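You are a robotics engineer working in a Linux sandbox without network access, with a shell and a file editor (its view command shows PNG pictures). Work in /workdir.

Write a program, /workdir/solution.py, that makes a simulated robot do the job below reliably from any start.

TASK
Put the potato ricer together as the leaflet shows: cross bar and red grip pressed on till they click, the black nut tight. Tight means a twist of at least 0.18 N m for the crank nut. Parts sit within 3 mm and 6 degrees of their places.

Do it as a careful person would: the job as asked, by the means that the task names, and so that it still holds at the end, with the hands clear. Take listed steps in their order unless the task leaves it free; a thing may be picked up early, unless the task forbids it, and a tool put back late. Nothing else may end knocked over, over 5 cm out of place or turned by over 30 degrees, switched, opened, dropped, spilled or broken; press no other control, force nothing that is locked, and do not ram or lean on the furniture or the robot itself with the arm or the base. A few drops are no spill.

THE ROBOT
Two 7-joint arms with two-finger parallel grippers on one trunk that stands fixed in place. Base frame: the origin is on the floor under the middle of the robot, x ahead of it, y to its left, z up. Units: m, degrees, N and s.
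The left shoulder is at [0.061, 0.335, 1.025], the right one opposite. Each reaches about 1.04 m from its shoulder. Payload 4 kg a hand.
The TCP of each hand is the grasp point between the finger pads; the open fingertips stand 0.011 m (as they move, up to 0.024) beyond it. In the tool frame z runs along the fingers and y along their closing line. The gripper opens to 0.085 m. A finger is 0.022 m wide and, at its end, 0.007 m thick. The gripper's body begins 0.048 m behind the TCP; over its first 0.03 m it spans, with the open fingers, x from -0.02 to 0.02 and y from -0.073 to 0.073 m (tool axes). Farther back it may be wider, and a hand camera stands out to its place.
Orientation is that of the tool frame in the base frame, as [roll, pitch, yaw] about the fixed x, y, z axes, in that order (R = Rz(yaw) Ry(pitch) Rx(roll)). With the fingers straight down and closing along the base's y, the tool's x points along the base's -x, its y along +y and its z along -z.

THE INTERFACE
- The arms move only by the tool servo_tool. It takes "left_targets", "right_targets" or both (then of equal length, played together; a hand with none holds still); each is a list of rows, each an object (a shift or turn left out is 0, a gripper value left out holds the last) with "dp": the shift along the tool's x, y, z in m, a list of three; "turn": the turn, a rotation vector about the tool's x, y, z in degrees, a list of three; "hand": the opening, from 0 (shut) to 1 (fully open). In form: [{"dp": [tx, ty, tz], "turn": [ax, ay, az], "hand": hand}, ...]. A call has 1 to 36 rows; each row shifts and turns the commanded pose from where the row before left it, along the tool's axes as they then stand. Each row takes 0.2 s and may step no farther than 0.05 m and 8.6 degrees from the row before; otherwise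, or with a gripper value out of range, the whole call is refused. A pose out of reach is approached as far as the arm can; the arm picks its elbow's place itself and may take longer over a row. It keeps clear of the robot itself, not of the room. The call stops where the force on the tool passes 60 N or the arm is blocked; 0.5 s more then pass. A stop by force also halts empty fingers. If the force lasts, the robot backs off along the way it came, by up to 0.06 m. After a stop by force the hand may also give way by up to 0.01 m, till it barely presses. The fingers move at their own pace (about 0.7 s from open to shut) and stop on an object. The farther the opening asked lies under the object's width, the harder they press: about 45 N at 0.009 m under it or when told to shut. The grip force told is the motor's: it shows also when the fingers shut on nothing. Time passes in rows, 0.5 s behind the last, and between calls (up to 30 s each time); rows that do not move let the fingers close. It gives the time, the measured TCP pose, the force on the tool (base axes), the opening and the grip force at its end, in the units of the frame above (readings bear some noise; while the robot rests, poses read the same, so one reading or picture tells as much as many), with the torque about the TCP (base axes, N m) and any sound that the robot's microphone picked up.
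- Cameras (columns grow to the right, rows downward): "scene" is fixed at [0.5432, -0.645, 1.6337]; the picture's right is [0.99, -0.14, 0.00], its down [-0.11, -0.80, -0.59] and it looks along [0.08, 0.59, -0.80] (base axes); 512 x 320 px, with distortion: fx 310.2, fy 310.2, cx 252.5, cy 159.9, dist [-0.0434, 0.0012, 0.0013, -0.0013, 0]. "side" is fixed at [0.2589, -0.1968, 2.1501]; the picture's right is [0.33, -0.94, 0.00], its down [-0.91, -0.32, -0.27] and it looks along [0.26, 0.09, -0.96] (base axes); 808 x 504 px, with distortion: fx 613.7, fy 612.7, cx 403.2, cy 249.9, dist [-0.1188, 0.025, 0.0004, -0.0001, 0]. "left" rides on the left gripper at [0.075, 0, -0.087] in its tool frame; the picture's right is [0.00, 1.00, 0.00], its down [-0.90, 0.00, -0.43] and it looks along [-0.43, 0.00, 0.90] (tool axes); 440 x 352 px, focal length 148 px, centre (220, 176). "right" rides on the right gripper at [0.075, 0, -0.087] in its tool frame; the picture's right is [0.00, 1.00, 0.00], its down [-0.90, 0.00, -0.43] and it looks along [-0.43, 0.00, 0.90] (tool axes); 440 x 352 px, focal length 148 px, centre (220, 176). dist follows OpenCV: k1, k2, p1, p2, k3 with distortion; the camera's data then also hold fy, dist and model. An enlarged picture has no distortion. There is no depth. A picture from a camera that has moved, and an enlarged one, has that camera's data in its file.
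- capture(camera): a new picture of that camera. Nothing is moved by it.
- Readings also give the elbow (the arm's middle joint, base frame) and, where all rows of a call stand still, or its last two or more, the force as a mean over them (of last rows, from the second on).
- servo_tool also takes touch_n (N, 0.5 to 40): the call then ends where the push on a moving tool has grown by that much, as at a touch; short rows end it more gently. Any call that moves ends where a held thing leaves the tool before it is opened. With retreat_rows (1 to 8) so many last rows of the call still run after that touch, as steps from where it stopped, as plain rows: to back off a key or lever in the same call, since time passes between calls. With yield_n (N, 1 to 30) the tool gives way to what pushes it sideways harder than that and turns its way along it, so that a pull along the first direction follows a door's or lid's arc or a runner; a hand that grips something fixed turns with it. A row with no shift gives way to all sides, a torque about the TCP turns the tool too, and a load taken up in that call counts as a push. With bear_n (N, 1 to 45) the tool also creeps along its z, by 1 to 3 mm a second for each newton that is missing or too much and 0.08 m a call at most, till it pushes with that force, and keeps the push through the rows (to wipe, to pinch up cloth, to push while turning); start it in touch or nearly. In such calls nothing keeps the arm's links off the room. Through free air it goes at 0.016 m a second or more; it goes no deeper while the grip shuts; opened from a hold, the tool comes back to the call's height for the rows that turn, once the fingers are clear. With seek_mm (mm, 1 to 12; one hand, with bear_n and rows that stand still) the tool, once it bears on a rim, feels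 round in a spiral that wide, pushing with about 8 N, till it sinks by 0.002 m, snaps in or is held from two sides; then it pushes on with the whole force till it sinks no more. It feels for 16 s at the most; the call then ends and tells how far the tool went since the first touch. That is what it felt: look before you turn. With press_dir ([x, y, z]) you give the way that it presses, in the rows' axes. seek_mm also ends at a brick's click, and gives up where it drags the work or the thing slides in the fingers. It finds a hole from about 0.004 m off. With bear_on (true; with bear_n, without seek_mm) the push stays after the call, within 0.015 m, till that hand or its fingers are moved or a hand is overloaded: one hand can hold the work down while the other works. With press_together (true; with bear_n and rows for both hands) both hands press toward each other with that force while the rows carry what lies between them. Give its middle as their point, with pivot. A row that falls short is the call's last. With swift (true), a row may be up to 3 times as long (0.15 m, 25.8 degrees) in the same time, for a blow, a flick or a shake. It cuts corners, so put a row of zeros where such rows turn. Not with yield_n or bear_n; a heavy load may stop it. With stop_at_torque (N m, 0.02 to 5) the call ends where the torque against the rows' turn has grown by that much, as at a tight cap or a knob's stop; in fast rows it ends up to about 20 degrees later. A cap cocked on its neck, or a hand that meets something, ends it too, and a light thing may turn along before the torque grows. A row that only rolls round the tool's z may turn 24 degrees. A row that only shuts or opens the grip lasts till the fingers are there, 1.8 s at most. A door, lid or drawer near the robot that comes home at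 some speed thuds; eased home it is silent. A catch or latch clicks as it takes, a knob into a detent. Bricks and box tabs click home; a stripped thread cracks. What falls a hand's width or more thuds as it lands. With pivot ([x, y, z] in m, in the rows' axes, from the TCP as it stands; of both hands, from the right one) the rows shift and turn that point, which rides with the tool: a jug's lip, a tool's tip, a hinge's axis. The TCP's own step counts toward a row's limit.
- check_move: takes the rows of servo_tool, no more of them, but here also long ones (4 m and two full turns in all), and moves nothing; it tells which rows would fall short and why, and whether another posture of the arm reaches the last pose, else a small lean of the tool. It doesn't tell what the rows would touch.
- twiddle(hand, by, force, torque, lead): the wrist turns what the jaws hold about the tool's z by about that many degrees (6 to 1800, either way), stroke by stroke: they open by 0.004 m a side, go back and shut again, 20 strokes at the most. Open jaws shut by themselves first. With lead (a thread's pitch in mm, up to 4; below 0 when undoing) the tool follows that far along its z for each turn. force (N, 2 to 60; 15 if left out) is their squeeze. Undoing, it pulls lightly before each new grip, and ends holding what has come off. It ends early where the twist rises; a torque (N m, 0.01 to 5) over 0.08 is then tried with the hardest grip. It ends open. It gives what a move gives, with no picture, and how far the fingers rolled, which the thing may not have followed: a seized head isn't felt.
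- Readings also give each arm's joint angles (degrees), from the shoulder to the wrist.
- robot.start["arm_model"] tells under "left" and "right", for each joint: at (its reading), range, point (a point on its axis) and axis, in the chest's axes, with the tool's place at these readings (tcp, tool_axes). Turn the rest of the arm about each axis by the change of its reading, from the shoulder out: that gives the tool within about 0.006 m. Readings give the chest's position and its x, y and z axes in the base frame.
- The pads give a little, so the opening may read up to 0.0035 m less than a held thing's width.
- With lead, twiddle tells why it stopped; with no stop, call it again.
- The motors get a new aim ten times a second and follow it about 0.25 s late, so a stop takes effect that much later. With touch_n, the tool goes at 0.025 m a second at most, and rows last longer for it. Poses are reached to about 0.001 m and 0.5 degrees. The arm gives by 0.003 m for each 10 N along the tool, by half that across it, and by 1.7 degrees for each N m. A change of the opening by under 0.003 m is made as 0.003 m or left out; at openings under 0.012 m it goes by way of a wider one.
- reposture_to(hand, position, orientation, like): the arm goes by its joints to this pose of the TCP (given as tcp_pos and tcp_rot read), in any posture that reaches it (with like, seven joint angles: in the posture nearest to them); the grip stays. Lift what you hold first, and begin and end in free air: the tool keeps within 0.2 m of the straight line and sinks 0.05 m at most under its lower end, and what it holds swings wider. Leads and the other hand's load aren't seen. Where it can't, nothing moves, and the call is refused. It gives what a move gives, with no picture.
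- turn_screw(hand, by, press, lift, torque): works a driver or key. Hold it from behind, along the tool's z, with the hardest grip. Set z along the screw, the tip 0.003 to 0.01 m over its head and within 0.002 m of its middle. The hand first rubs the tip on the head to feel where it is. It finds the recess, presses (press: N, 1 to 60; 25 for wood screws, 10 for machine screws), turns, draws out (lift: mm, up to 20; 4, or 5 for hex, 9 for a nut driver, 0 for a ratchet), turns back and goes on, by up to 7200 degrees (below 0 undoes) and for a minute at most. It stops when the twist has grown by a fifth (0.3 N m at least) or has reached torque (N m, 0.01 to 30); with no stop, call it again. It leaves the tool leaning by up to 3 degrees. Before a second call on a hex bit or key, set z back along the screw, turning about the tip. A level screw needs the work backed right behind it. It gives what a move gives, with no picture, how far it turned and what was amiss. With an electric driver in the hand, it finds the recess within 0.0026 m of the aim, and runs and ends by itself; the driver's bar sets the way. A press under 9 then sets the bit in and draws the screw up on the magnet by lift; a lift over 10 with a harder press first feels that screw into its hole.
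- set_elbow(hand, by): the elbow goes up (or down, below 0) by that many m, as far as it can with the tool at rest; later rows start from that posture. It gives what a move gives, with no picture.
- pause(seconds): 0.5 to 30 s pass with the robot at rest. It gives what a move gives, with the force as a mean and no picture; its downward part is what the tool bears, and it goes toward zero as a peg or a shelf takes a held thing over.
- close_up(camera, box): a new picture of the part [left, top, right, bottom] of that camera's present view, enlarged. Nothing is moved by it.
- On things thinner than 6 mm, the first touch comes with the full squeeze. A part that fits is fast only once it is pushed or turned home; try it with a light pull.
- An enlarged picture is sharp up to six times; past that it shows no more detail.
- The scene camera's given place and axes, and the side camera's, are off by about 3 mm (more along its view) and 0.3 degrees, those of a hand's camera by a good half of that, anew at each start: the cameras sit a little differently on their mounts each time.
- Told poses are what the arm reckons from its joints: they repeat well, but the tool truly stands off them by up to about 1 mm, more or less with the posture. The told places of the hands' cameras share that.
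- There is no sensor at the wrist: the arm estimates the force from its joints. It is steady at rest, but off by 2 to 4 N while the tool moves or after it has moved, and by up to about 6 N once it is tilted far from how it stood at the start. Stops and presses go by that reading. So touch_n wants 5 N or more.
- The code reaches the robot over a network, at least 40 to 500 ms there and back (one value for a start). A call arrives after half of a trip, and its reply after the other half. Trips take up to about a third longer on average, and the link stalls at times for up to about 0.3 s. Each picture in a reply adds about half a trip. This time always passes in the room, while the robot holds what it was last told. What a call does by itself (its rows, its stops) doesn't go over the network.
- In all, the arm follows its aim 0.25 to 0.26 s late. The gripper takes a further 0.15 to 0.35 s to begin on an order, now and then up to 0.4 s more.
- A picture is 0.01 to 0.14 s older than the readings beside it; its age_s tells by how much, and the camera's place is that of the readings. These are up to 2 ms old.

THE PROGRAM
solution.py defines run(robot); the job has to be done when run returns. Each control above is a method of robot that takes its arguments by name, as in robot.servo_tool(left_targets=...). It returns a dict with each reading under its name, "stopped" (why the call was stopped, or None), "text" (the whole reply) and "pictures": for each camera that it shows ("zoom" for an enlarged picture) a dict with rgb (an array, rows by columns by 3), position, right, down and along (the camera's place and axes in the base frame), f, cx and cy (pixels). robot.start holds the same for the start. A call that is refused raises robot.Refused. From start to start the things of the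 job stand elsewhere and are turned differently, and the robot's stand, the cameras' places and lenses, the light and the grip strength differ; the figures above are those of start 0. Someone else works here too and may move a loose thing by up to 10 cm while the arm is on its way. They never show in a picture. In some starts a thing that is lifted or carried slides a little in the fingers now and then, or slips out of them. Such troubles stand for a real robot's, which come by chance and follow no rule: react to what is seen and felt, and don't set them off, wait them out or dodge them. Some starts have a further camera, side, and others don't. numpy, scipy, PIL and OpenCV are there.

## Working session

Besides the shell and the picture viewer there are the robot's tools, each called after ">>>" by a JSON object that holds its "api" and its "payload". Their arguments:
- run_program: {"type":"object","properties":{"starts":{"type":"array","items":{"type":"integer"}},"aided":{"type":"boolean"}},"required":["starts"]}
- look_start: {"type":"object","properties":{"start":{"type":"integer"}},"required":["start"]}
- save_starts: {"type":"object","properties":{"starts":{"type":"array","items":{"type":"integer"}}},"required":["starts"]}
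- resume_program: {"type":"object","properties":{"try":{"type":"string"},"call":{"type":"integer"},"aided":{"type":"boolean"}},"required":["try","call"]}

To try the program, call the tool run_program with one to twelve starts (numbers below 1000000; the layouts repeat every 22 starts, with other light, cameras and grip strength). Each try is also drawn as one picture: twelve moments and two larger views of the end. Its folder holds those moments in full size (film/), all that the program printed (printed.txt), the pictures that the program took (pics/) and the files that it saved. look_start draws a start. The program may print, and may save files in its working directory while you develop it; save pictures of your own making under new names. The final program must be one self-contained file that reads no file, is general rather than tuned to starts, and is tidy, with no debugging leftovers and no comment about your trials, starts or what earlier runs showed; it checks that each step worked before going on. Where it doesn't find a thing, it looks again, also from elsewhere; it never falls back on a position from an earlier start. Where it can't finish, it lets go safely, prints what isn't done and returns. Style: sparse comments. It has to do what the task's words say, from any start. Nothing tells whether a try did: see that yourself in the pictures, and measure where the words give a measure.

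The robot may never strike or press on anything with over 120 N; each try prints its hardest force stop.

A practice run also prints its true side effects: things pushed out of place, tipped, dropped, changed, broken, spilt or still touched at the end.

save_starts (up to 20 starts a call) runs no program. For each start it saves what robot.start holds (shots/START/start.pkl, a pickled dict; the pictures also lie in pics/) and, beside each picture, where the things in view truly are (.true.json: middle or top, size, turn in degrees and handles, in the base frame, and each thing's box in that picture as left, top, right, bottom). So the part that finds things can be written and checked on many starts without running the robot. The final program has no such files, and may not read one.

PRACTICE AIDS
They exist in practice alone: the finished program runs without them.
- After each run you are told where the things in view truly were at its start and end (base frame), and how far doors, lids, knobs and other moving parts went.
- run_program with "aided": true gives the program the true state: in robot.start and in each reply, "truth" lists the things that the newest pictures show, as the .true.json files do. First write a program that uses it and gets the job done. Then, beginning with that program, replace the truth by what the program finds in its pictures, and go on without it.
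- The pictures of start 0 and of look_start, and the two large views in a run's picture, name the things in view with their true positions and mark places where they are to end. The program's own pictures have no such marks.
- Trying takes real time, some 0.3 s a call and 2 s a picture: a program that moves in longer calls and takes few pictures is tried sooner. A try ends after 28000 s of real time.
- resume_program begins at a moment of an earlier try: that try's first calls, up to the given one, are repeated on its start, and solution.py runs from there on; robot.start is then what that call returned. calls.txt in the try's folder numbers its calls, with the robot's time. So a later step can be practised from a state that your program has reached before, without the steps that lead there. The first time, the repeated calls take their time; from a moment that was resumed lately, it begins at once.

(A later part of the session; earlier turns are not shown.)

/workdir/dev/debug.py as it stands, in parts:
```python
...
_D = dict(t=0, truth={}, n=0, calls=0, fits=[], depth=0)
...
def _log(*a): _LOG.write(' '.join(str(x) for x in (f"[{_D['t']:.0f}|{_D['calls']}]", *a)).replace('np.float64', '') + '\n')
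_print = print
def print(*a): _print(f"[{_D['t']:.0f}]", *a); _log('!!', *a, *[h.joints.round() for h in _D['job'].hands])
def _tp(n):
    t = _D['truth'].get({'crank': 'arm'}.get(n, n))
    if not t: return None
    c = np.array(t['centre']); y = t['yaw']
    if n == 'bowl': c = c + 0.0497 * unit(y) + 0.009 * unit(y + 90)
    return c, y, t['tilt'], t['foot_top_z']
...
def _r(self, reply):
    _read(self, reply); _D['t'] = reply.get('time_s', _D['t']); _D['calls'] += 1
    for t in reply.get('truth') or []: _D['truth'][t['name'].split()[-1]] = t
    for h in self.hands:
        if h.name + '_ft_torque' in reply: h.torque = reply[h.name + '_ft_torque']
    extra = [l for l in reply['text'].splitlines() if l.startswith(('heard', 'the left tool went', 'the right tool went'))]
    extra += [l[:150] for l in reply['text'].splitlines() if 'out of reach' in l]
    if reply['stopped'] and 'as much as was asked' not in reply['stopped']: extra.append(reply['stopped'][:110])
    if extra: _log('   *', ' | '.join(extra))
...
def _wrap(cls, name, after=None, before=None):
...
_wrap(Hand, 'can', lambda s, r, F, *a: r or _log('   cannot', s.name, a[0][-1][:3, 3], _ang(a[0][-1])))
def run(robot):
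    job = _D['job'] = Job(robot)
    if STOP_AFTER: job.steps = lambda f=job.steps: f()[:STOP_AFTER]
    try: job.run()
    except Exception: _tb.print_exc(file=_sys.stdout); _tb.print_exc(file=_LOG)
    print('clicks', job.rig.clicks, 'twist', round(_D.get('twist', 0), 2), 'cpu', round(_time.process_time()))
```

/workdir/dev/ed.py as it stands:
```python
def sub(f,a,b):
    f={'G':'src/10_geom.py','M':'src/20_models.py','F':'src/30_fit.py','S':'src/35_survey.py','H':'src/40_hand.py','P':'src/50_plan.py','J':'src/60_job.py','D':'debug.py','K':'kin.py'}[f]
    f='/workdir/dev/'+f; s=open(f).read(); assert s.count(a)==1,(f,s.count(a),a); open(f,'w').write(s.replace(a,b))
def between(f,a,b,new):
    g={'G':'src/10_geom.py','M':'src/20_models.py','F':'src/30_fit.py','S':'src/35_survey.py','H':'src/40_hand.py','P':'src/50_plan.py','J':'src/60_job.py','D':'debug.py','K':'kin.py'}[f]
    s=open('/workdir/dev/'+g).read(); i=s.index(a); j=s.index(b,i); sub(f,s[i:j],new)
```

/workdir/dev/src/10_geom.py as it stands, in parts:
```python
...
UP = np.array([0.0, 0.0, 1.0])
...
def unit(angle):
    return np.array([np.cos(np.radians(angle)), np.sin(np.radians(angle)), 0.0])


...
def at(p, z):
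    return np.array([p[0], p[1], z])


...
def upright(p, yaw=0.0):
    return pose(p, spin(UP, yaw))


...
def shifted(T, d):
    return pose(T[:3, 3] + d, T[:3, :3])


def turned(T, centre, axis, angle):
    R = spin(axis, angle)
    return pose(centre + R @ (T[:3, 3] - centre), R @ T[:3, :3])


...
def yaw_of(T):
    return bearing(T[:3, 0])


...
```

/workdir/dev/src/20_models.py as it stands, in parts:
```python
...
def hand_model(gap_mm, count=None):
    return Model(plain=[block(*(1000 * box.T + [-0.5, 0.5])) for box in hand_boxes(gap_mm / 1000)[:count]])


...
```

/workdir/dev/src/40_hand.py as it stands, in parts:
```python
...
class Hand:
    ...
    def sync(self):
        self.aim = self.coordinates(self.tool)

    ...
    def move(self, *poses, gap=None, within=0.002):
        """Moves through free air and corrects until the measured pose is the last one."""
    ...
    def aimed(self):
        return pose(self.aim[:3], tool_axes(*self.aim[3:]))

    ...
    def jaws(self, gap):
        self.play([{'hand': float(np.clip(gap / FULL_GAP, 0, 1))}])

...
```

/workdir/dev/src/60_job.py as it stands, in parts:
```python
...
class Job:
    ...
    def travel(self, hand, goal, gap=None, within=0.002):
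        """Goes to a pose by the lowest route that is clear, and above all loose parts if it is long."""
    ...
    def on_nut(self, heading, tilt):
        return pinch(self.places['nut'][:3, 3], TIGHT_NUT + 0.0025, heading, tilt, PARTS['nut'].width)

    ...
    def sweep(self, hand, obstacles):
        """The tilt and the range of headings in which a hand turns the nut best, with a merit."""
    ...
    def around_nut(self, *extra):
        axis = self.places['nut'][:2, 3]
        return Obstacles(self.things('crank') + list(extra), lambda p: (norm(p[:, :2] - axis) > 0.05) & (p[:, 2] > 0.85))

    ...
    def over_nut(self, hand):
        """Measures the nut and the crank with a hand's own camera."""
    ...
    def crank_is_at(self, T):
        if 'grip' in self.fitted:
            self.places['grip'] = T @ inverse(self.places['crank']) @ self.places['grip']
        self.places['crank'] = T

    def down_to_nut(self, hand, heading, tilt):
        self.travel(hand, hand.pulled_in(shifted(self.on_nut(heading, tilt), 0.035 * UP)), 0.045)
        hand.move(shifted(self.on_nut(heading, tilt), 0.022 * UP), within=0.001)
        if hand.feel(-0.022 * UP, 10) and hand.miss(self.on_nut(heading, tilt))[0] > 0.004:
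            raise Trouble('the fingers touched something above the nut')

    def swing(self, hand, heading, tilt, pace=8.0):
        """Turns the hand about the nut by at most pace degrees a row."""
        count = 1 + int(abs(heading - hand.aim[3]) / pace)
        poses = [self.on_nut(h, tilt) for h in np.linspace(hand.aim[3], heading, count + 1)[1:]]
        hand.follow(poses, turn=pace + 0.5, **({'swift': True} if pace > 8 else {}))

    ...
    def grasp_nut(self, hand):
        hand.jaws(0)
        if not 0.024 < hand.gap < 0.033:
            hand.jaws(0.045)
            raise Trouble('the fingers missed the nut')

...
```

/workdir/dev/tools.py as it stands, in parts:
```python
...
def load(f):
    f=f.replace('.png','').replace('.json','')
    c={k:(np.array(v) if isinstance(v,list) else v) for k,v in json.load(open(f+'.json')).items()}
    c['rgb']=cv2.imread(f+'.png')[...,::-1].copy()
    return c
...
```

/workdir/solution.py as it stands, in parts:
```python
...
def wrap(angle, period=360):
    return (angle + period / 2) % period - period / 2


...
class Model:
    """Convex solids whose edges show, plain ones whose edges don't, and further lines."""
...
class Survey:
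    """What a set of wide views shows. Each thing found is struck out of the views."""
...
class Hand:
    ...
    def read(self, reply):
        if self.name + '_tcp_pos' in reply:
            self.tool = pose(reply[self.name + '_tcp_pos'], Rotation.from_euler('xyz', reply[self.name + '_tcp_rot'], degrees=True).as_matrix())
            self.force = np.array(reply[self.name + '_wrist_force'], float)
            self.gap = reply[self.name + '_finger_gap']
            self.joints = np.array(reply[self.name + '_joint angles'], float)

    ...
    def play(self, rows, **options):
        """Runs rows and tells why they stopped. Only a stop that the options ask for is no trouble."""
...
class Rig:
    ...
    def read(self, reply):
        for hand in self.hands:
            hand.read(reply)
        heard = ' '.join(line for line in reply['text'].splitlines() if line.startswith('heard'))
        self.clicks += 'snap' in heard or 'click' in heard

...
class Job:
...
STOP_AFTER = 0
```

```bash
cd /workdir; sed -e 's/(//g; s/)//g' runs/029_start38/log.txt | grep -E "swing|stroke" | tail -22 | cut -c1-160; for s in 029_start42 029_start38; do sed -e 's/(//g; s/)//g' runs/$s/log.txt | grep -B5 "seek" | grep -E "sight|held|feel|seek|went" | cut -c1-170; echo; done
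```

```text
[486|354]    swing w2060 -64 t0 twist 0.01 [0.  0.1 0.1] tq -0.16 f [-1.1 -0.3 -1.3] nut-crank 61 crank 142 nz 0.871
[488|355]    swing w2090 -94 t0 twist 0.02 [0.1 0.2 0. ] tq -0.21 f [-1.  -0.9 -0.3] nut-crank 31 crank 142 nz 0.871
[489|356]    swing w2120 -104 t0 twist 0.01 [0.1 0.1 0. ] tq -0.16 f [-2.   0.   0.3] nut-crank 21 crank 142 nz 0.871
[490|357]   stroke wound 2130 [0.01 0.01 0.01 0.01 0.02 0.01] post after [ 0.  -0.1  0. ] nut-crank 21 crank 143 nz 0.871
[497|361]    swing w2130 76 t0 twist 0.01 [0.1 0.1 0. ] tq -0.21 f [-1.   0.1 -1. ] nut-crank -8 crank 143 nz 0.871
[498|362]    swing w2160 46 t0 twist 0.08 [0.7 0.8 0.1] tq -0.03 f [-3.  -1.8 -1. ] nut-crank -37 crank 142 nz 0.87
[500|363]    swing w2190 16 t0 twist 0.14 [ 1.2  1.5 -0.3] tq -0.08 f [-2.3 -1.3 -0.8] nut-crank -67 crank 142 nz 0.87
[501|364]    swing w2220 -4 t0 twist 0.20 [1.6 2.3 0.8] tq 0.12 f [-1.3 -2.1 -1.1] nut-crank -87 crank 142 nz 0.87
[502|365]    swing w2240 -24 t0 twist 0.26 [2.5 2.7 0.5] tq 0.03 f [-3.5 -2.8 -1.5] nut-crank -106 crank 141 nz 0.87
[503|366]    swing w2260 -44 t0 twist 0.30 [2.9 3.  1. ] tq 0.11 f [-2.9 -4.2 -1. ] nut-crank -125 crank 140 nz 0.87
[504|367]    swing w2280 -64 t0 twist 0.41 [4.  4.1 0.2] tq 0.12 f [-3.7 -2.8 -0.7] nut-crank -144 crank 140 nz 0.87
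[506|368]   stroke wound 2300 [0.01 0.08 0.14 0.2  0.26 0.3  0.41] post after [1.7 0.1 0.5] nut-crank -144 crank 144 nz 0.871
[513|372]    swing w2300 86 t0 twist 0.24 [ 3.   1.8 -0.1] tq 0.22 f [-1.7 -3.5  1.5] nut-crank -157 crank 138 nz 0.87
[514|373]    swing w2320 66 t0 twist 0.30 [3.9 2.1 0. ] tq 0.19 f [-4.7 -1.3  0.3] nut-crank -176 crank 137 nz 0.87
[515|374]    swing w2340 46 t0 twist 0.39 [5.1 2.6 0.1] tq 0.37 f [-3.7 -1.9 -0.4] nut-crank 164 crank 137 nz 0.87
[517|375]   stroke wound 2360 [0.24 0.3  0.38] post after [-0.2  0.5  0.4] nut-crank 164 crank 143 nz 0.871
[522|379]    swing w2360 86 t0 twist 0.21 [ 3.3  0.9 -2. ] tq 0.21 f [-3.3 -2.3  0.2] nut-crank 164 crank 138 nz 0.87
[524|380]    swing w2380 66 t0 twist 0.40 [6.1 1.8 0.2] tq 0.34 f [-3.3 -1.4  0.4] nut-crank 149 crank 136 nz 0.87
[525|381]   stroke wound 2400 [0.2  0.38] post after [-0.1 -2.4  0.6] nut-crank 149 crank 144 nz 0.871
[529|385]    swing w2400 86 t0 twist 0.77 [ 8.4  6.8 -2.5] tq 0.41 f [-4.4 -2.2 -0.3] nut-crank 140 crank 135 nz 0.87
[531|386]   stroke wound 2420 [0.76] post after [0.5 2.3 0. ] nut-crank 140 crank 143 nz 0.871
[548|398]    swing w2420 42 t0 twist 0.00 [ 0.1 -0.1  0. ] tq -0.19 f [-0.4 -2.  -1.6] nut-crank 140 crank 175 nz 0.87
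[42|24]   sight bowl 0.54 seen 0.67 d [-0.5 -0.5] err [-1.7  0.8] yaw 0.4 tilt 0.0/0 z [0.74, 0.844]
[42|25]   held disc 0.50 gain 0.00 gap 0.014 d [-0.5 -0.4  0.5] rot -0.5 | nominal err [-0.6  0.4  1. ] yaw -106.9 tilt 0.3/0 z [0.857, 0.881]
[49|29]    feel True f [0.9 1.  0.8] h 4.2
[67|30]    * the right tool went since the first touch: [-0.0053, -0.0019, -0.001]
[67|30]    bear 10 {'seek_mm': 3} f [ 2.4 -3.5  7.9] h -1.0
[113|59]   sight disc 0.33 seen 0.56 d [-2.5 -0.6] err [-2.5  0.9  0.5] yaw -113.1 tilt 0.0/0 z [0.77, 0.793]
[113|60]   held paddle 0.42 gain 0.02 gap 0.0096 d [-0.5 -0.5 -0.8] rot -0.9 | nominal err [ 0.   0.9 -1. ] yaw -179.6 tilt 0.3/1 z [0.858, 0.969]
[123|65]    feel True f [-0.6  1.8 -0.9] h 19.8
[127|66]    * the right tool went since the first touch: [0.002, 0.0001, -0.02] | stopped in row 4 right hand: it sank and bears again, or is held from two sides; the com
[127|66]    bear 10 {'seek_mm': 3} f [-1.2 -1.2  0.5] h -0.1
[244|141]   sight paddle 0.23 seen 1.00 d [ 0.  -0.7] err [0.9 1.6 0.5] yaw 179.2 tilt 0.0/0 z [0.773, 0.882]
[244|142]   held bar 0.54 gain 0.10 gap 0.022 d [-1.8 -0.5  4.3] rot 0.8 | nominal err [1.3 1.5 2.5] yaw 179.5 tilt 0.1/1 z [0.879, 0.905]
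[251|145]    feel True f [-0.9  0.8  1.9] h 13.9
[259|146]    * the left tool went since the first touch: [-0.0045, 0.0, -0.0148] | stopped in row 4 left hand: it sank and bears again, or is held from two sides; the com
[259|146]    bear 10 {'seek_mm': 3} f [ 1.5 -0.7  4.1] h -1.2
[318|188]   sight paddle 0.31 seen 1.00 d [0.7 0.3] err [0.2 0.6 0.5] yaw 179.3 tilt 0.0/0 z [0.773, 0.882]
[318|189]   held crank 0.43 gain 0.01 gap 0.022 d [-2.7 -0.3  5.7] rot 3.4 | nominal err [-0.9  0.2  0.4] yaw 0.3 tilt 0.1/0 z [0.894, 0.923]
[327|194]    feel True f [1.7 1.2 2.4] h 8.9
[345|195]    * the left tool went since the first touch: [0.0001, 0.0005, -0.0002]
[345|195]    bear 10 {'seek_mm': 3} f [-2.7 -2.7  7.3] h -0.8

[283|238]   sight paddle 0.30 seen 0.88 d [-0.5 -0.5] err [-1.1 -1.7  0.5] yaw 178.3 tilt 0.0/0 z [0.773, 0.882]
[283|239]   held crank 0.35 gain 0.06 gap 0.022 d [-3.5  0.3  5.4] rot -2.5 | nominal err [ 0.3 -1.9  2.8] yaw 0.5 tilt 0.3/5 z [0.888, 0.923]
[290|244]    feel True f [ 1.   0.6 -0.4] h 10.0
[299|245]    * the left tool went since the first touch: [0.0011, -0.0007, 0.0] | stopped in row 4 left hand: it sank and bears again, or is held from two sides; the comm
[299|245]    bear 10 {'seek_mm': 3} f [-3.5  1.9 -1.2] h -0.0
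[328|271]   sight paddle 0.32 seen 0.32 d [-0.5  0.5] err [-1.2  0.   0.5] yaw 179.2 tilt 0.0/0 z [0.773, 0.882]
[328|272]   held nut 0.47 gain 0.11 gap 0.0292 d [-3.2  0.3 -1. ] rot -3.3 | nominal err [ 1.3 -2.4 -0.7] yaw 130.1 tilt 0.3/1 z [0.895, 0.913]
[334|277]    feel True f [-2.1  0.4 -0.5] h 3.7
[339|278]    * the left tool went since the first touch: [0.0026, -0.0003, -0.005] | stopped in row 4 left hand: it sank and bears again, or is held from two sides; the c
[339|278]    bear 10 {'seek_mm': 3} f [-2.7 -1.   1. ] h -1.5
```

```bash
cd /workdir
cd dev; cat > e_tmp.py <<'EOF'
from ed import *
sub('D',"_D['t'] = reply.get('time_s', _D['t']); _D['calls'] += 1","_D['t'] = reply.get('time_s', _D['t'])")
between('D','def run(robot):',"    try: job.run()",'''class _Proxy:
    def __init__(s, robot, start): s.r, s.start, s.Refused = robot, start, robot.Refused
    def __getattr__(s, n):
        def call(**k):
            _D['calls'] += 1; return getattr(s.r, n)(**k)
        return call
def _snap(job, name, action):
    _D['step'] = _D.get('step', -1) + 1
    keep = ('mount', 'lens_axes', 'aim', 'shoulder', 'tool', 'gap', 'joints', 'force')
    st = dict(step=_D['step'], calls=_D['calls'], start=job.rig.robot.start, clicks=job.rig.clicks, hands=[{k: getattr(h, k) for k in keep} for h in job.hands],
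              job={k: v for k, v in vars(job).items() if k in ('places', 'fitted', 'wound', 'clicks_before', 'doubted')},
              leaflet=job.leaflet and (job.leaflet[0].corners, job.leaflet[1]), table=job.table_room and job.table_room.__self__.table)
    _pickle.dump(st, open(f"state_{_D['step']}_{_D['calls']}.pkl", 'wb')); _log('STEP', _D['step'], name)
_wrap(Job, 'attempt', None, _snap)
def _yaws():
    p, c, n, b = (_tp(k) for k in ('paddle', 'crank', 'nut', 'bowl'))
    return f"crank-paddle {wrap(c[1] - p[1], 180):.0f} nut-paddle {wrap(n[1] - p[1]):.0f} crank-bowl {wrap(c[1] - b[1]):.0f} nz {n[3][0]} tilt {c[2]}" if p and c and n else ''
def run(robot):
    st = RESUME and _pickle.load(open(RESUME, 'rb'))
    job = _D['job'] = Job(_Proxy(robot, st['start'] if st else robot.start))
    if st:
        for h, v in zip(job.hands, st['hands']): vars(h).update(v)
        vars(job).update(st['job']); job.rig.clicks = st['clicks']; _D.update(calls=st['calls'], step=st['step'] - 1)
        job.leaflet = st['leaflet'] and (Model(plain=[st['leaflet'][0] * 1000]), st['leaflet'][1])
        sv = Survey.__new__(Survey); sv.table = st['table']; job.table_room = sv.inside
        job.begin = lambda: None
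    job.steps = lambda f=job.steps: f()[st['step'] if st else 0:STOP_AFTER or None]
    if 'experiment' in globals(): experiment(job)
''')
sub('D',"print('clicks', job.rig.clicks,","print(_yaws(), 'clicks', job.rig.clicks,")
EOF
python e_tmp.py; cat > build.sh <<'EOF'
#!/bin/bash
# build.sh [final | N] [STATE.pkl|-] [extra.py]  (N = stop after N steps, 0 = all)
cd /workdir
if [ "$1" = final ]; then cat dev/src/*.py > solution.py; else
  R=None; [ -n "$2" ] && [ "$2" != - ] && R="'$(realpath $2)'"
  (cat dev/src/*.py dev/debug.py; [ -n "$3" ] && cat $3; echo "STOP_AFTER = ${1:-0}"; echo "RESUME = $R") > solution.py; fi
python -c "import ast;ast.parse(open('solution.py').read())" && wc -l solution.py
EOF
cd ..; dev/build.sh 9
```

```text
1933 solution.py
```

>>> {"api": "run_program", "payload": {"starts": [27,11], "aided": true}}

```text
start 27: the program ran to its end; ended at 462 s after 322 calls; force stops 0; side effects: none; picture: runs/030_start27/film.png
truly, at the start (base frame, m): ricer bowl middle [0.656, -0.003, 0.792], turned -87.0 degrees; sieve disc middle [0.561, -0.284, 0.751], turned -91.0 degrees; pressing paddle middle [0.723, -0.273, 0.794], turned 85.0 degrees; coil spring middle [0.671, -0.411, 0.76], turned -143.0 degrees; crank arm middle [0.74, 0.333, 0.754], turned -139.0 degrees; cross bar middle [0.62, 0.207, 0.752], turned -14.0 degrees; crank nut middle [0.81, -0.111, 0.749], turned 107.0 degrees; crank grip middle [0.572, 0.315, 0.753], turned -87.0 degrees
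truly, at the end (base frame, m): ricer bowl middle [0.654, -0.006, 0.792], turned -88.0 degrees; sieve disc middle [0.663, -0.056, 0.781], turned -64.0 degrees; pressing paddle middle [0.663, -0.056, 0.827], turned 174.0 degrees; coil spring middle [0.663, -0.055, 0.822], turned -87.0 degrees; crank arm middle [0.629, -0.057, 0.873], turned -178.0 degrees; cross bar middle [0.664, -0.056, 0.845], turned -89.0 degrees; crank nut middle [0.663, -0.056, 0.88], turned -96.0 degrees; crank grip middle [0.572, 0.315, 0.753], turned -87.0 degrees
[456] The potato ricer is put together.
[462] crank-paddle 8 nut-paddle 90 crank-bowl -90 nz 0.87 tilt 0 clicks 1 twist 0.38 cpu 32

start 11: the program ran to its end; ended at 524 s after 376 calls; force stops 0; side effects: none; picture: runs/030_start11/film.png
truly, at the start (base frame, m): ricer bowl middle [0.665, 0.005, 0.792], turned 0.0 degrees; sieve disc middle [0.669, -0.185, 0.751], turned -7.0 degrees; pressing paddle middle [0.828, -0.224, 0.794], turned -28.0 degrees; coil spring middle [0.735, -0.367, 0.76], turned -121.0 degrees; crank arm middle [0.759, 0.195, 0.754], turned 137.0 degrees; cross bar middle [0.624, 0.294, 0.752], turned -77.0 degrees; crank nut middle [0.59, -0.33, 0.749], turned -12.0 degrees; crank grip middle [0.777, 0.373, 0.753], turned -172.0 degrees
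truly, at the end (base frame, m): ricer bowl middle [0.666, 0.006, 0.792], turned 0.0 degrees; sieve disc middle [0.716, 0.015, 0.781], turned 9.0 degrees; pressing paddle middle [0.716, 0.014, 0.827], turned 78.0 degrees; coil spring middle [0.717, 0.014, 0.821], turned 17.0 degrees; crank arm middle [0.714, -0.019, 0.873], turned -94.0 degrees; cross bar middle [0.716, 0.014, 0.845], turned -3.0 degrees; crank nut middle [0.716, 0.014, 0.88], turned -6.0 degrees; crank grip middle [0.777, 0.373, 0.753], turned -172.0 degrees
[520] The potato ricer is put together.
[524] crank-paddle 8 nut-paddle -84 crank-bowl -94 nz 0.87 tilt 0 clicks 1 twist 0.41 cpu 31
```

```bash
cd /workdir; ls runs/030_start27/state* runs/030_start11/state*; wc -l runs/030_start27/calls.txt; tail -12 runs/030_start27/log.txt | sed -e 's/(//g; s/)//g' | cut -c1-170; grep -E "pair|STEP" runs/030_start27/log.txt runs/030_start11/log.txt | tail -12
```

```text
runs/030_start11/state_0_6.pkl
runs/030_start11/state_1_35.pkl
runs/030_start11/state_2_68.pkl
runs/030_start11/state_3_103.pkl
runs/030_start11/state_4_138.pkl
runs/030_start11/state_5_151.pkl
runs/030_start11/state_6_183.pkl
runs/030_start11/state_7_214.pkl
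runs/030_start11/state_8_359.pkl
runs/030_start27/state_0_6.pkl
runs/030_start27/state_1_31.pkl
runs/030_start27/state_2_64.pkl
runs/030_start27/state_3_97.pkl
runs/030_start27/state_4_131.pkl
runs/030_start27/state_5_131.pkl
runs/030_start27/state_6_166.pkl
runs/030_start27/state_7_201.pkl
runs/030_start27/state_8_301.pkl
322 runs/030_start27/calls.txt
[427|297]    swing w2400 135 t7 twist 0.39 [4.5 2.9 0.2] tq 0.46 f [-0.8 -1.9  0.9] nut-crank 83 crank 125 nz 0.87
[430|298]   stroke wound 2420 [0.38] post after [ 0.3  1.2 -0.5] nut-crank 82 crank 130 nz 0.87
[435|301] STEP 8 None
[440|304]   bowl moved 0.8 score 0.46 err [-2.   0.1] yaw -0.5 tilt 0.0/0 z [0.74, 0.844]
[440|305]   crank 0.51 0.52 ends [0.51, 0.24, 0.18, 0.16] err [-0.5 -2.2  0. ] yaw 0.0 tilt 0.0/0 z [0.859, 0.887]
[440|305]   nut right 0.35 err [-0.7 -1.1  1. ] yaw 104.2 tilt 0.0/0 z [0.87, 0.889] crank 130.0 err [-0.5 -2.2  0. ] yaw 0.0 tilt 0.0/0 z [0.859, 0.887]
[451|314]    swing w2420 51 t0 twist 0.00 [0.  0.1 0. ] tq -0.09 f [0.9 1.9 1.1] nut-crank 82 crank -178 nz 0.87
[456|319]   bowl moved 0.5 score 0.45 err [-2.  -0.4] yaw -0.5 tilt 0.0/0 z [0.74, 0.844]
[456|320]   crank 0.49 0.51 ends [0.49, 0.23, 0.17, 0.12] err [ 0.4 -0.8  0. ] yaw -0.2 tilt 0.0/0 z [0.859, 0.887]
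[456|320]   nut right 0.33 err [-1.2 -1.3 -0. ] yaw 44.4 tilt 0.0/0 z [0.87, 0.889] crank -178.2 err [ 0.4 -0.8  0. ] yaw -0.2 tilt 0.0/0 z [0.859, 0.887]
[456|320] !! The potato ricer is put together. [-24.   5. -22.  99.   2.  54.   1.] [ 16.  44. -18.  62.  13.  76.  -7.]
[462|322] !! crank-paddle 8 nut-paddle 90 crank-bowl -90 nz 0.87 tilt 0 clicks 1 twist 0.38 cpu 32 [-24.   5. -22.  99.   2.  54.   1.] [-14.   4. -11. 100.  -0.  54.   3
runs/030_start27/log.txt:[435|301] STEP 8 None
runs/030_start11/log.txt:[8|6] STEP 0 disc
runs/030_start11/log.txt:[40|35] STEP 1 paddle
runs/030_start11/log.txt:[84|68] STEP 2 spring
runs/030_start11/log.txt:[125|103] STEP 3 bar
runs/030_start11/log.txt:[163|138] STEP 4 None
runs/030_start11/log.txt:[177|151] STEP 5 crank
runs/030_start11/log.txt:[211|183] STEP 6 nut
runs/030_start11/log.txt:[244|214] STEP 7 None
runs/030_start11/log.txt:[244|214] pair left -92
runs/030_start11/log.txt:[253|220] pair left -92
runs/030_start11/log.txt:[503|359] STEP 8 None
```

```bash
cd /workdir; cat > dev/x1.py <<'EOF'
def experiment(s):
    stop, hand = s.hands
    s.over_nut(hand)
    direction = yaw_of(s.places['crank']) + 20
    post, back = s.post(direction), 0.05 * unit(direction) + 0.03 * UP
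    _, tilt, low, high = s.sweep(hand, s.around_nut((hand_model(0), post)))
    mid = (low + high) / 2 - 20
    s.down_to_nut(hand, mid, tilt)
    s.travel(stop, shifted(post, back), 0)
    stop.move(post, within=0.001)
    s.grasp_nut(hand)
    free = stop.force
    for k in range(1, 13):
        s.swing(hand, mid + 4 * k, tilt)
        print(4 * k, _yaws(), 'twist', round((stop.force - free) @ unit(direction + 80) * .072, 2), 'tq', hand.torque[2])
    hand.jaws(0.042)
    print('open', _yaws())
    raise SystemExit
EOF
dev/build.sh 0 runs/030_start27/state_8_301.pkl dev/x1.py
```

```text
1951 solution.py
```

>>> {"api": "resume_program", "payload": {"try": "030_start27", "call": 301, "aided": true}}

```text
start 27: the program ran to its end; ended at 465 s after 26 calls; force stops 0; side effects: none; picture: runs/031_start27/film.png
truly, at the start (base frame, m): ricer bowl middle [0.656, -0.003, 0.792], turned -87.0 degrees; sieve disc middle [0.561, -0.284, 0.751], turned -91.0 degrees; pressing paddle middle [0.723, -0.273, 0.794], turned 85.0 degrees; coil spring middle [0.671, -0.411, 0.76], turned -143.0 degrees; crank arm middle [0.74, 0.333, 0.754], turned -139.0 degrees; cross bar middle [0.62, 0.207, 0.752], turned -14.0 degrees; crank nut middle [0.81, -0.111, 0.749], turned 107.0 degrees; crank grip middle [0.572, 0.315, 0.753], turned -87.0 degrees
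truly, at the end (base frame, m): ricer bowl middle [0.654, -0.006, 0.792], turned -88.0 degrees; sieve disc middle [0.663, -0.055, 0.781], turned -64.0 degrees; pressing paddle middle [0.663, -0.055, 0.827], turned 129.0 degrees; coil spring middle [0.664, -0.055, 0.821], turned -132.0 degrees; crank arm middle [0.639, -0.032, 0.873], turned 136.0 degrees; cross bar middle [0.664, -0.056, 0.845], turned -89.0 degrees; crank nut middle [0.663, -0.055, 0.879], turned -109.0 degrees; crank grip middle [0.572, 0.315, 0.753], turned -87.0 degrees; potato ricer leaflet middle [0.982, -0.18, 0.873], turned -99.0 degrees
[455] 4 crank-paddle 8 nut-paddle 90 crank-bowl -138 nz 0.87 tilt 0 twist -0.02 tq 0.04
[456] 8 crank-paddle 7 nut-paddle 90 crank-bowl -135 nz 0.871 tilt 1 twist -0.0 tq -0.08
[457] 12 crank-paddle 8 nut-paddle 91 crank-bowl -132 nz 0.87 tilt 0 twist 0.19 tq -0.29
[458] 16 crank-paddle 8 nut-paddle 92 crank-bowl -132 nz 0.87 tilt 0 twist 0.15 tq -0.22
[458] 20 crank-paddle 7 nut-paddle 94 crank-bowl -131 nz 0.87 tilt 0 twist 0.43 tq -0.27
[459] 24 crank-paddle 7 nut-paddle 98 crank-bowl -131 nz 0.87 tilt 1 twist 0.44 tq -0.13
[460] 28 crank-paddle 7 nut-paddle 102 crank-bowl -131 nz 0.87 tilt 1 twist 0.38 tq -0.26
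[461] 32 crank-paddle 7 nut-paddle 105 crank-bowl -131 nz 0.87 tilt 1 twist 0.42 tq -0.19
[462] 36 crank-paddle 7 nut-paddle 109 crank-bowl -131 nz 0.87 tilt 1 twist 0.39 tq -0.24
[462] 40 crank-paddle 7 nut-paddle 113 crank-bowl -131 nz 0.87 tilt 1 twist 0.38 tq -0.33
[463] 44 crank-paddle 7 nut-paddle 117 crank-bowl -131 nz 0.87 tilt 1 twist 0.46 tq -0.29
[464] 48 crank-paddle 7 nut-paddle 122 crank-bowl -131 nz 0.87 tilt 1 twist 0.52 tq -0.35
[465] open crank-paddle 7 nut-paddle 122 crank-bowl -136 nz 0.87 tilt 0
```

```bash
cd /workdir; sed -e 's/(//g; s/)//g' runs/030_start27/log.txt | awk -F'[][|]' '$3>=201 && $3<=301' | cut -c1-150 | grep -v -E "wound [0-9]{1,3} |wound 1[0-5]"
```

```text
[247|201] STEP 7 None
[247|201] pair right 117
[251|205]   bowl moved 1.5 score 0.43 err [-3.3 -1.1] yaw -0.3 tilt 0.0/0 z [0.74, 0.844]
[251|206]   crank 0.47 0.45 ends [0.47, 0.25, 0.2, 0.14] err [ 1.5 -2.2  3. ] yaw -0.2 tilt 0.0/5 z [0.852, 0.888]
[251|206]   nut right 0.35 err [-0.9 -0.2 -0. ] yaw -106.5 tilt 0.0/0 z [0.877, 0.895] crank 145.8 err [ 1.5 -2.2  3. ] yaw -0.2 tilt 0.0/5 z [0.852, 
[251|206] pair right 117
[356|250]   stroke wound 1801 [0.09] post after [1.  0.1 0.6] nut-crank -74 crank 131 nz 0.872
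[368|255]    swing w2000 -74 t7 twist 0.00 [ 0.4 -0.5  0.2] tq 0.0 f [ 3.6 -0.9  0.3] nut-crank 58 crank 130 nz 0.871
[370|256]    swing w2030 -104 t7 twist -0.04 [ 0.  -0.9  0.7] tq 0.14 f [ 2.  -2.5  1.5] nut-crank 27 crank 131 nz 0.871
[371|257]   stroke wound 2060 [ 0.01  0.   -0.04] post after [-0.6 -1.   0.8] nut-crank 28 crank 131 nz 0.871
[382|263]    swing w2060 125 t7 twist -0.02 [-0.5  0.1 -1. ] tq 0.04 f [1.1 0.6 0.9] nut-crank -1 crank 131 nz 0.871
[383|264]    swing w2090 95 t7 twist 0.06 [ 0.2  1.  -0.6] tq 0.05 f [0.4 2.  0.7] nut-crank -32 crank 131 nz 0.871
[385|265]    swing w2120 65 t7 twist 0.09 [ 0.4  1.5 -0.9] tq 0.1 f [-0.4 -0.2 -0.3] nut-crank -62 crank 131 nz 0.871
[386|266]    swing w2150 35 t7 twist 0.23 [ 1.6  3.2 -0.1] tq 0.22 f [-0.4 -0.4  1.4] nut-crank -89 crank 128 nz 0.871
[387|267]    swing w2180 15 t7 twist 0.45 [ 4.6  4.4 -1. ] tq 0.46 f [-2.3 -4.1  0.6] nut-crank -105 crank 125 nz 0.871
[389|268]   stroke wound 2200 [-0.02  0.05  0.09  0.23  0.46] post after [-0.9 -0.5 -0.4] nut-crank -106 crank 132 nz 0.871
[397|274]    swing w2200 135 t7 twist 0.29 [3.1 2.5 0. ] tq 0.32 f [ 1.5 -0.9  0.2] nut-crank -123 crank 130 nz 0.87
[398|275]    swing w2220 115 t7 twist 0.31 [ 3.8  2.2 -0.1] tq 0.18 f [ 0.  -1.9  2.2] nut-crank -143 crank 130 nz 0.87
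[400|276]    swing w2240 95 t7 twist 0.39 [ 5.3  1.9 -0.5] tq 0.27 f [-1.6  0.5  0.7] nut-crank -164 crank 130 nz 0.87
[401|277]   stroke wound 2260 [0.29 0.31 0.39] post after [0.4 2.6 0.4] nut-crank -163 crank 132 nz 0.871
[407|282]    swing w2260 135 t7 twist 0.31 [ 4.2  1.4 -1.4] tq 0.38 f [0.6 0.4 1.2] nut-crank -177 crank 127 nz 0.87
[408|283]    swing w2280 115 t7 twist 0.31 [ 4.4  1.1 -1.5] tq 0.36 f [-0.1 -2.3  1.7] nut-crank 166 crank 127 nz 0.87
[409|284]    swing w2300 95 t7 twist 0.39 [ 5.7  1.2 -1.3] tq 0.51 f [ 0.8 -3.9  0.6] nut-crank 148 crank 126 nz 0.87
[410|285]   stroke wound 2320 [0.3  0.3  0.38] post after [ 2.4  0.1 -0.4] nut-crank 147 crank 132 nz 0.871
[416|289]    swing w2320 135 t7 twist 0.23 [ 3.1  1.1 -0.8] tq 0.5 f [-0.7  1.   0.5] nut-crank 135 crank 125 nz 0.87
[417|290]    swing w2340 115 t7 twist 0.17 [ 2.7  0.3 -0.8] tq 0.3 f [ 1.1 -2.7  1.1] nut-crank 124 crank 126 nz 0.87
[418|291]    swing w2360 95 t7 twist 0.34 [ 5.5  0.1 -1.3] tq 0.45 f [-1.3 -0.6  1.8] nut-crank 115 crank 124 nz 0.87
[420|292]    swing w2380 75 t7 twist 0.35 [ 5.7  0.1 -1.8] tq 0.59 f [-2.4 -1.6 -1.4] nut-crank 97 crank 123 nz 0.87
[422|293]   stroke wound 2400 [0.23 0.17 0.32 0.33] post after [-0.8 -1.   0.7] nut-crank 96 crank 131 nz 0.871
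[427|297]    swing w2400 135 t7 twist 0.39 [4.5 2.9 0.2] tq 0.46 f [-0.8 -1.9  0.9] nut-crank 83 crank 125 nz 0.87
[430|298]   stroke wound 2420 [0.38] post after [ 0.3  1.2 -0.5] nut-crank 82 crank 130 nz 0.87
[435|301] STEP 8 None
```

```bash
cd /workdir; cat > dev/x1.py <<'EOF'
def experiment(s):
    stop, hand = s.hands
    s.rig.read(s.rig.robot.pause(seconds=0.5))
    for h in s.hands: h.sync()
    s.rig.read(s.rig.robot.close_up(camera='right', box=[100, 50, 340, 242]))
    n, c = _tp('nut'), _tp('crank')
    s.places['nut'] = upright(at(n[0], .871)); s.crank_is_at(upright(at(n[0], .859), c[1]))
    direction, tilt = c[1], 7
    back = 0.03 * unit(direction) + 0.01 * UP
    stop.move(shifted(stop.aimed(), back))
    stop.move(shifted(s.post(direction), back), gap=0.024)
    stop.move(s.post(direction), within=0.001)
    stop.jaws(0.0095)
    print(_yaws(), stop.gap)
    def go(d):
        s.swing(hand, hand.aim[3] + d, tilt)
        print(d, _yaws(), 'twist', round((stop.force - free) @ unit(direction - 90) * .072, 2), 'tq', hand.torque[2])
    for _ in range(2):
        s.swing(hand, 135, tilt, 23); hand.move(s.on_nut(135, tilt), within=0.001)
        free = stop.force
        s.grasp_nut(hand)
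        for k in range(6):
            go(-25); go(-25); go(20)
        hand.jaws(0.042)
    raise SystemExit
EOF
dev/build.sh 0 runs/030_start27/state_7_201.pkl dev/x1.py
```

```text
1958 solution.py
```

>>> {"api": "resume_program", "payload": {"try": "030_start27", "call": 257, "aided": true}}

```text
start 27: the program ran to its end; ended at 444 s after 53 calls; force stops 0; side effects: none; picture: runs/032_start27/film.png
truly, at the start (base frame, m): ricer bowl middle [0.656, -0.003, 0.792], turned -87.0 degrees; sieve disc middle [0.561, -0.284, 0.751], turned -91.0 degrees; pressing paddle middle [0.723, -0.273, 0.794], turned 85.0 degrees; coil spring middle [0.671, -0.411, 0.76], turned -143.0 degrees; crank arm middle [0.74, 0.333, 0.754], turned -139.0 degrees; cross bar middle [0.62, 0.207, 0.752], turned -14.0 degrees; crank nut middle [0.81, -0.111, 0.749], turned 107.0 degrees; crank grip middle [0.572, 0.315, 0.753], turned -87.0 degrees
truly, at the end (base frame, m): ricer bowl middle [0.653, -0.003, 0.792], turned -88.0 degrees; sieve disc middle [0.663, -0.052, 0.781], turned -63.0 degrees; pressing paddle middle [0.663, -0.053, 0.827], turned 123.0 degrees; coil spring middle [0.663, -0.052, 0.821], turned -139.0 degrees; crank arm middle [0.641, -0.027, 0.873], turned 130.0 degrees; cross bar middle [0.663, -0.053, 0.845], turned -89.0 degrees; crank nut middle [0.663, -0.053, 0.88], turned -159.0 degrees; crank grip middle [0.572, 0.315, 0.753], turned -87.0 degrees; potato ricer leaflet middle [0.982, -0.18, 0.873], turned -99.0 degrees
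rank-bowl -141 nz 0.871 tilt 1 twist -0.17 tq 0.01
[399] -25 crank-paddle 7 nut-paddle -76 crank-bowl -144 nz 0.871 tilt 1 twist 0.16 tq 0.1
[401] -25 crank-paddle 7 nut-paddle -88 crank-bowl -146 nz 0.872 tilt 2 twist 0.18 tq 0.22
[402] 20 crank-paddle 6 nut-paddle -75 crank-bowl -141 nz 0.871 tilt 2 twist -0.25 tq -0.01
[403] -25 crank-paddle 7 nut-paddle -90 crank-bowl -148 nz 0.871 tilt 1 twist 0.25 tq 0.23
[404] -25 crank-paddle 7 nut-paddle -108 crank-bowl -152 nz 0.872 tilt 2 twist 0.48 tq 0.38
[406] 20 crank-paddle 7 nut-paddle -100 crank-bowl -141 nz 0.871 tilt 2 twist -0.17 tq -0.15
[407] -25 crank-paddle 7 nut-paddle -123 crank-bowl -143 nz 0.871 tilt 2 twist -0.07 tq 0.19
[408] -25 crank-paddle 7 nut-paddle -147 crank-bowl -144 nz 0.871 tilt 2 twist -0.07 tq 0.23
[410] 20 crank-paddle 7 nut-paddle -133 crank-bowl -139 nz 0.871 tilt 2 twist -0.29 tq -0.12
[420] -25 crank-paddle 7 nut-paddle -154 crank-bowl -145 nz 0.87 tilt 1 twist 0.22 tq 0.17
[421] -25 crank-paddle 7 nut-paddle -178 crank-bowl -146 nz 0.87 tilt 1 twist 0.25 tq 0.31
[423] 20 crank-paddle 7 nut-paddle -169 crank-bowl -136 nz 0.87 tilt 1 twist -0.08 tq -0.1
[424] -25 crank-paddle 7 nut-paddle 178 crank-bowl -147 nz 0.87 tilt 1 twist 0.28 tq 0.25
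[425] -25 crank-paddle 7 nut-paddle 154 crank-bowl -148 nz 0.87 tilt 1 twist 0.35 tq 0.46
[427] 20 crank-paddle 7 nut-paddle 160 crank-bowl -135 nz 0.87 tilt 1 twist -0.24 tq -0.38
[428] -25 crank-paddle 7 nut-paddle 150 crank-bowl -148 nz 0.87 tilt 1 twist 0.38 tq 0.41
[429] -25 crank-paddle 7 nut-paddle 127 crank-bowl -150 nz 0.87 tilt 1 twist 0.45 tq 0.45
[431] 20 crank-paddle 8 nut-paddle 131 crank-bowl -134 nz 0.87 tilt 0 twist -0.31 tq -0.3
[432] -25 crank-paddle 7 nut-paddle 123 crank-bowl -150 nz 0.87 tilt 1 twist 0.58 tq 0.62
[433] -25 crank-paddle 8 nut-paddle 102 crank-bowl -151 nz 0.87 tilt 1 twist 0.66 tq 0.55
[435] 20 crank-paddle 7 nut-paddle 101 crank-bowl -134 nz 0.87 tilt 0 twist -0.46 tq -0.45
[436] -25 crank-paddle 8 nut-paddle 97 crank-bowl -151 nz 0.87 tilt 0 twist 0.46 tq 0.68
[437] -25 crank-paddle 8 nut-paddle 82 crank-bowl -151 nz 0.87 tilt 0 twist 0.63 tq 0.47
[439] 20 crank-paddle 7 nut-paddle 82 crank-bowl -137 nz 0.87 tilt 0 twist -0.18 tq -0.38
[440] -25 crank-paddle 8 nut-paddle 83 crank-bowl -150 nz 0.87 tilt 1 twist 0.43 tq 0.51
[442] -25 crank-paddle 8 nut-paddle 78 crank-bowl -152 nz 0.87 tilt 1 twist 0.71 tq 0.52
[443] 20 crank-paddle 7 nut-paddle 77 crank-bowl -135 nz 0.87 tilt 1 twist -0.36 tq -0.33
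```

```bash
cd /workdir; head -14 runs/032_start27/printed.txt
```

```text
[378] crank-paddle 5 nut-paddle 33 crank-bowl -141 nz 0.871 tilt 1 0.0099
[386] -25 crank-paddle 6 nut-paddle 10 crank-bowl -142 nz 0.871 tilt 0 twist 0.02 tq 0.14
[388] -25 crank-paddle 7 nut-paddle -13 crank-bowl -142 nz 0.871 tilt 0 twist 0.02 tq 0.12
[389] 20 crank-paddle -7 nut-paddle -9 crank-bowl -140 nz 0.871 tilt 0 twist -0.17 tq -0.01
[390] -25 crank-paddle 7 nut-paddle -18 crank-bowl -142 nz 0.871 tilt 0 twist -0.17 tq 0.04
[393] -25 crank-paddle 7 nut-paddle -43 crank-bowl -142 nz 0.871 tilt 1 twist -0.17 tq 0.03
[394] 20 crank-paddle -7 nut-paddle -40 crank-bowl -140 nz 0.871 tilt 1 twist -0.19 tq -0.08
[395] -25 crank-paddle 7 nut-paddle -48 crank-bowl -142 nz 0.871 tilt 1 twist -0.2 tq -0.01
[397] -25 crank-paddle 7 nut-paddle -71 crank-bowl -144 nz 0.871 tilt 1 twist -0.02 tq 0.17
[398] 20 crank-paddle 0 nut-paddle -62 crank-bowl -141 nz 0.871 tilt 1 twist -0.17 tq 0.01
[399] -25 crank-paddle 7 nut-paddle -76 crank-bowl -144 nz 0.871 tilt 1 twist 0.16 tq 0.1
[401] -25 crank-paddle 7 nut-paddle -88 crank-bowl -146 nz 0.872 tilt 2 twist 0.18 tq 0.22
[402] 20 crank-paddle 6 nut-paddle -75 crank-bowl -141 nz 0.871 tilt 2 twist -0.25 tq -0.01
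[403] -25 crank-paddle 7 nut-paddle -90 crank-bowl -148 nz 0.871 tilt 1 twist 0.25 tq 0.23
```

```bash
cd /workdir; cat > dev/x1.py <<'EOF'
SHIFT, PRESS = 6, 0.0045
def experiment(s):
    stop, hand = s.hands
    s.rig.read(s.rig.robot.pause(seconds=0.5))
    for h in s.hands: h.sync()
    s.rig.read(s.rig.robot.close_up(camera='right', box=[100, 50, 340, 242]))
    n, c = _tp('nut'), _tp('crank')
    s.places['nut'] = upright(at(n[0], .871)); s.crank_is_at(upright(at(n[0], .859), c[1]))
    direction, tilt = c[1] - 10 - SHIFT, 7
    stop.move(turned(stop.aimed(), n[0], UP, -SHIFT), within=0.001)
    print(_yaws(), stop.gap)
    def go(d):
        s.swing(hand, hand.aim[3] + d, tilt)
        print(d, _yaws(), 'twist', round((stop.force - free) @ unit(direction - 80) * .072, 2), 'tq', hand.torque[2], hand.force[2])
    plain = s.on_nut
    for press in (PRESS, 0):
        s.swing(hand, 135, tilt, 23); hand.move(s.on_nut(135, tilt), within=0.001)
        free = stop.force
        s.grasp_nut(hand)
        s.on_nut = lambda h, t: shifted(plain(h, t), -press * UP)
        go(0)
        for k in range(10 if press else 6):
            go(-20)
        s.on_nut = plain
        go(0)
        hand.jaws(0.042)
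        print(_yaws())
    raise SystemExit
EOF
dev/build.sh 0 runs/030_start27/state_7_201.pkl dev/x1.py
```

```text
1961 solution.py
```

>>> {"api": "resume_program", "payload": {"try": "030_start27", "call": 257, "aided": true}}

```text
start 27: the program ran to its end; ended at 415 s after 34 calls; force stops 0; side effects: none; picture: runs/033_start27/film.png
truly, at the start (base frame, m): ricer bowl middle [0.656, -0.003, 0.792], turned -87.0 degrees; sieve disc middle [0.561, -0.284, 0.751], turned -91.0 degrees; pressing paddle middle [0.723, -0.273, 0.794], turned 85.0 degrees; coil spring middle [0.671, -0.411, 0.76], turned -143.0 degrees; crank arm middle [0.74, 0.333, 0.754], turned -139.0 degrees; cross bar middle [0.62, 0.207, 0.752], turned -14.0 degrees; crank nut middle [0.81, -0.111, 0.749], turned 107.0 degrees; crank grip middle [0.572, 0.315, 0.753], turned -87.0 degrees
truly, at the end (base frame, m): ricer bowl middle [0.655, -0.006, 0.792], turned -88.0 degrees; sieve disc middle [0.665, -0.055, 0.781], turned -63.0 degrees; pressing paddle middle [0.665, -0.055, 0.827], turned 121.0 degrees; coil spring middle [0.665, -0.054, 0.821], turned -140.0 degrees; crank arm middle [0.645, -0.027, 0.873], turned 126.0 degrees; cross bar middle [0.665, -0.055, 0.845], turned -89.0 degrees; crank nut middle [0.665, -0.055, 0.88], turned -112.0 degrees; crank grip middle [0.572, 0.315, 0.753], turned -87.0 degrees; potato ricer leaflet middle [0.982, -0.18, 0.873], turned -99.0 degrees
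[375] crank-paddle 5 nut-paddle 33 crank-bowl -141 nz 0.871 tilt 1 0.0
[382] 0 crank-paddle 5 nut-paddle 33 crank-bowl -141 nz 0.871 tilt 1 twist 0.0 tq 0.1 8.3
[384] -20 crank-paddle 5 nut-paddle 15 crank-bowl -142 nz 0.871 tilt 1 twist -0.0 tq 0.04 7.7
[385] -20 crank-paddle 5 nut-paddle -4 crank-bowl -143 nz 0.871 tilt 1 twist 0.04 tq 0.06 6.2
[386] -20 crank-paddle 5 nut-paddle -23 crank-bowl -144 nz 0.871 tilt 1 twist 0.04 tq 0.07 7.0
[387] -20 crank-paddle 5 nut-paddle -42 crank-bowl -145 nz 0.871 tilt 0 twist 0.03 tq 0.08 4.7
[388] -20 crank-paddle 5 nut-paddle -61 crank-bowl -146 nz 0.87 tilt 1 twist 0.03 tq 0.05 5.7
[390] -20 crank-paddle 4 nut-paddle -78 crank-bowl -150 nz 0.87 tilt 1 twist 0.24 tq 0.18 6.7
[391] -20 crank-paddle 5 nut-paddle -86 crank-bowl -151 nz 0.87 tilt 1 twist 0.3 tq 0.17 5.3
[392] -20 crank-paddle 5 nut-paddle -101 crank-bowl -154 nz 0.87 tilt 1 twist 0.47 tq 0.42 5.7
[394] -20 crank-paddle 5 nut-paddle -116 crank-bowl -155 nz 0.87 tilt 1 twist 0.54 tq 0.73 6.1
[395] -20 crank-paddle 5 nut-paddle -119 crank-bowl -153 nz 0.871 tilt 0 twist 0.36 tq 0.37 4.9
[396] 0 crank-paddle 5 nut-paddle -120 crank-bowl -152 nz 0.871 tilt 0 twist 0.42 tq 0.36 0.4
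[397] crank-paddle 5 nut-paddle -120 crank-bowl -146 nz 0.871 tilt 0
[405] 0 crank-paddle 5 nut-paddle -119 crank-bowl -147 nz 0.87 tilt 0 twist 0.0 tq 0.1 -0.7
[406] -20 crank-paddle 5 nut-paddle -137 crank-bowl -149 nz 0.87 tilt 0 twist 0.14 tq 0.37 -0.2
[408] -20 crank-paddle 6 nut-paddle -156 crank-bowl -149 nz 0.87 tilt 0 twist 0.11 tq 0.31 0.2
[409] -20 crank-paddle 5 nut-paddle -176 crank-bowl -150 nz 0.87 tilt 0 twist 0.22 tq 0.42 2.3
[410] -20 crank-paddle 5 nut-paddle 165 crank-bowl -151 nz 0.87 tilt 0 twist 0.21 tq 0.3 0.1
[411] -20 crank-paddle 5 nut-paddle 146 crank-bowl -152 nz 0.87 tilt 0 twist 0.25 tq 0.46 1.4
[413] -20 crank-paddle 5 nut-paddle 127 crank-bowl -153 nz 0.87 tilt 1 twist 0.34 tq 0.45 1.9
[413] 0 crank-paddle 5 nut-paddle 127 crank-bowl -153 nz 0.87 tilt 1 twist 0.31 tq 0.42 2.0
[415] crank-paddle 5 nut-paddle 127 crank-bowl -146 nz 0.871 tilt 0
```

```bash
cd /workdir; cat > dev/x1.py <<'EOF'
SHIFT, PRESS = 6, 0.008
def experiment(s):
    stop, hand = s.hands
    s.rig.read(s.rig.robot.pause(seconds=0.5))
    for h in s.hands: h.sync()
    s.rig.read(s.rig.robot.close_up(camera='right', box=[100, 50, 340, 242]))
    n, c = _tp('nut'), _tp('crank')
    s.places['nut'] = upright(at(n[0], .871)); s.crank_is_at(upright(at(n[0], .859), c[1]))
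    direction, tilt = c[1] - 10 - SHIFT, 7
    stop.move(turned(stop.aimed(), n[0], UP, -SHIFT), within=0.001)
    def go(d):
        s.swing(hand, hand.aim[3] + d, tilt)
        y = _yaws().split()
        _print(y[1], y[3], y[5], 'tw', round((stop.force - free) @ unit(direction - 80) * .072, 2), 'tq', hand.torque[2], hand.force[2], end=' | ')
    plain = s.on_nut
    for press in (PRESS, 0):
        s.swing(hand, 135, tilt, 23); hand.move(s.on_nut(135, tilt), within=0.001)
        free = stop.force
        s.grasp_nut(hand)
        s.on_nut = lambda h, t: shifted(plain(h, t), -press * UP)
        go(0)
        for k in range(9 if press else 4):
            go(-20 if press else -35)
        s.on_nut = plain
        go(0)
        hand.jaws(0.042)
        print(_yaws())
    raise SystemExit
EOF
dev/build.sh 0 runs/030_start27/state_7_201.pkl dev/x1.py
```

```text
1961 solution.py
```

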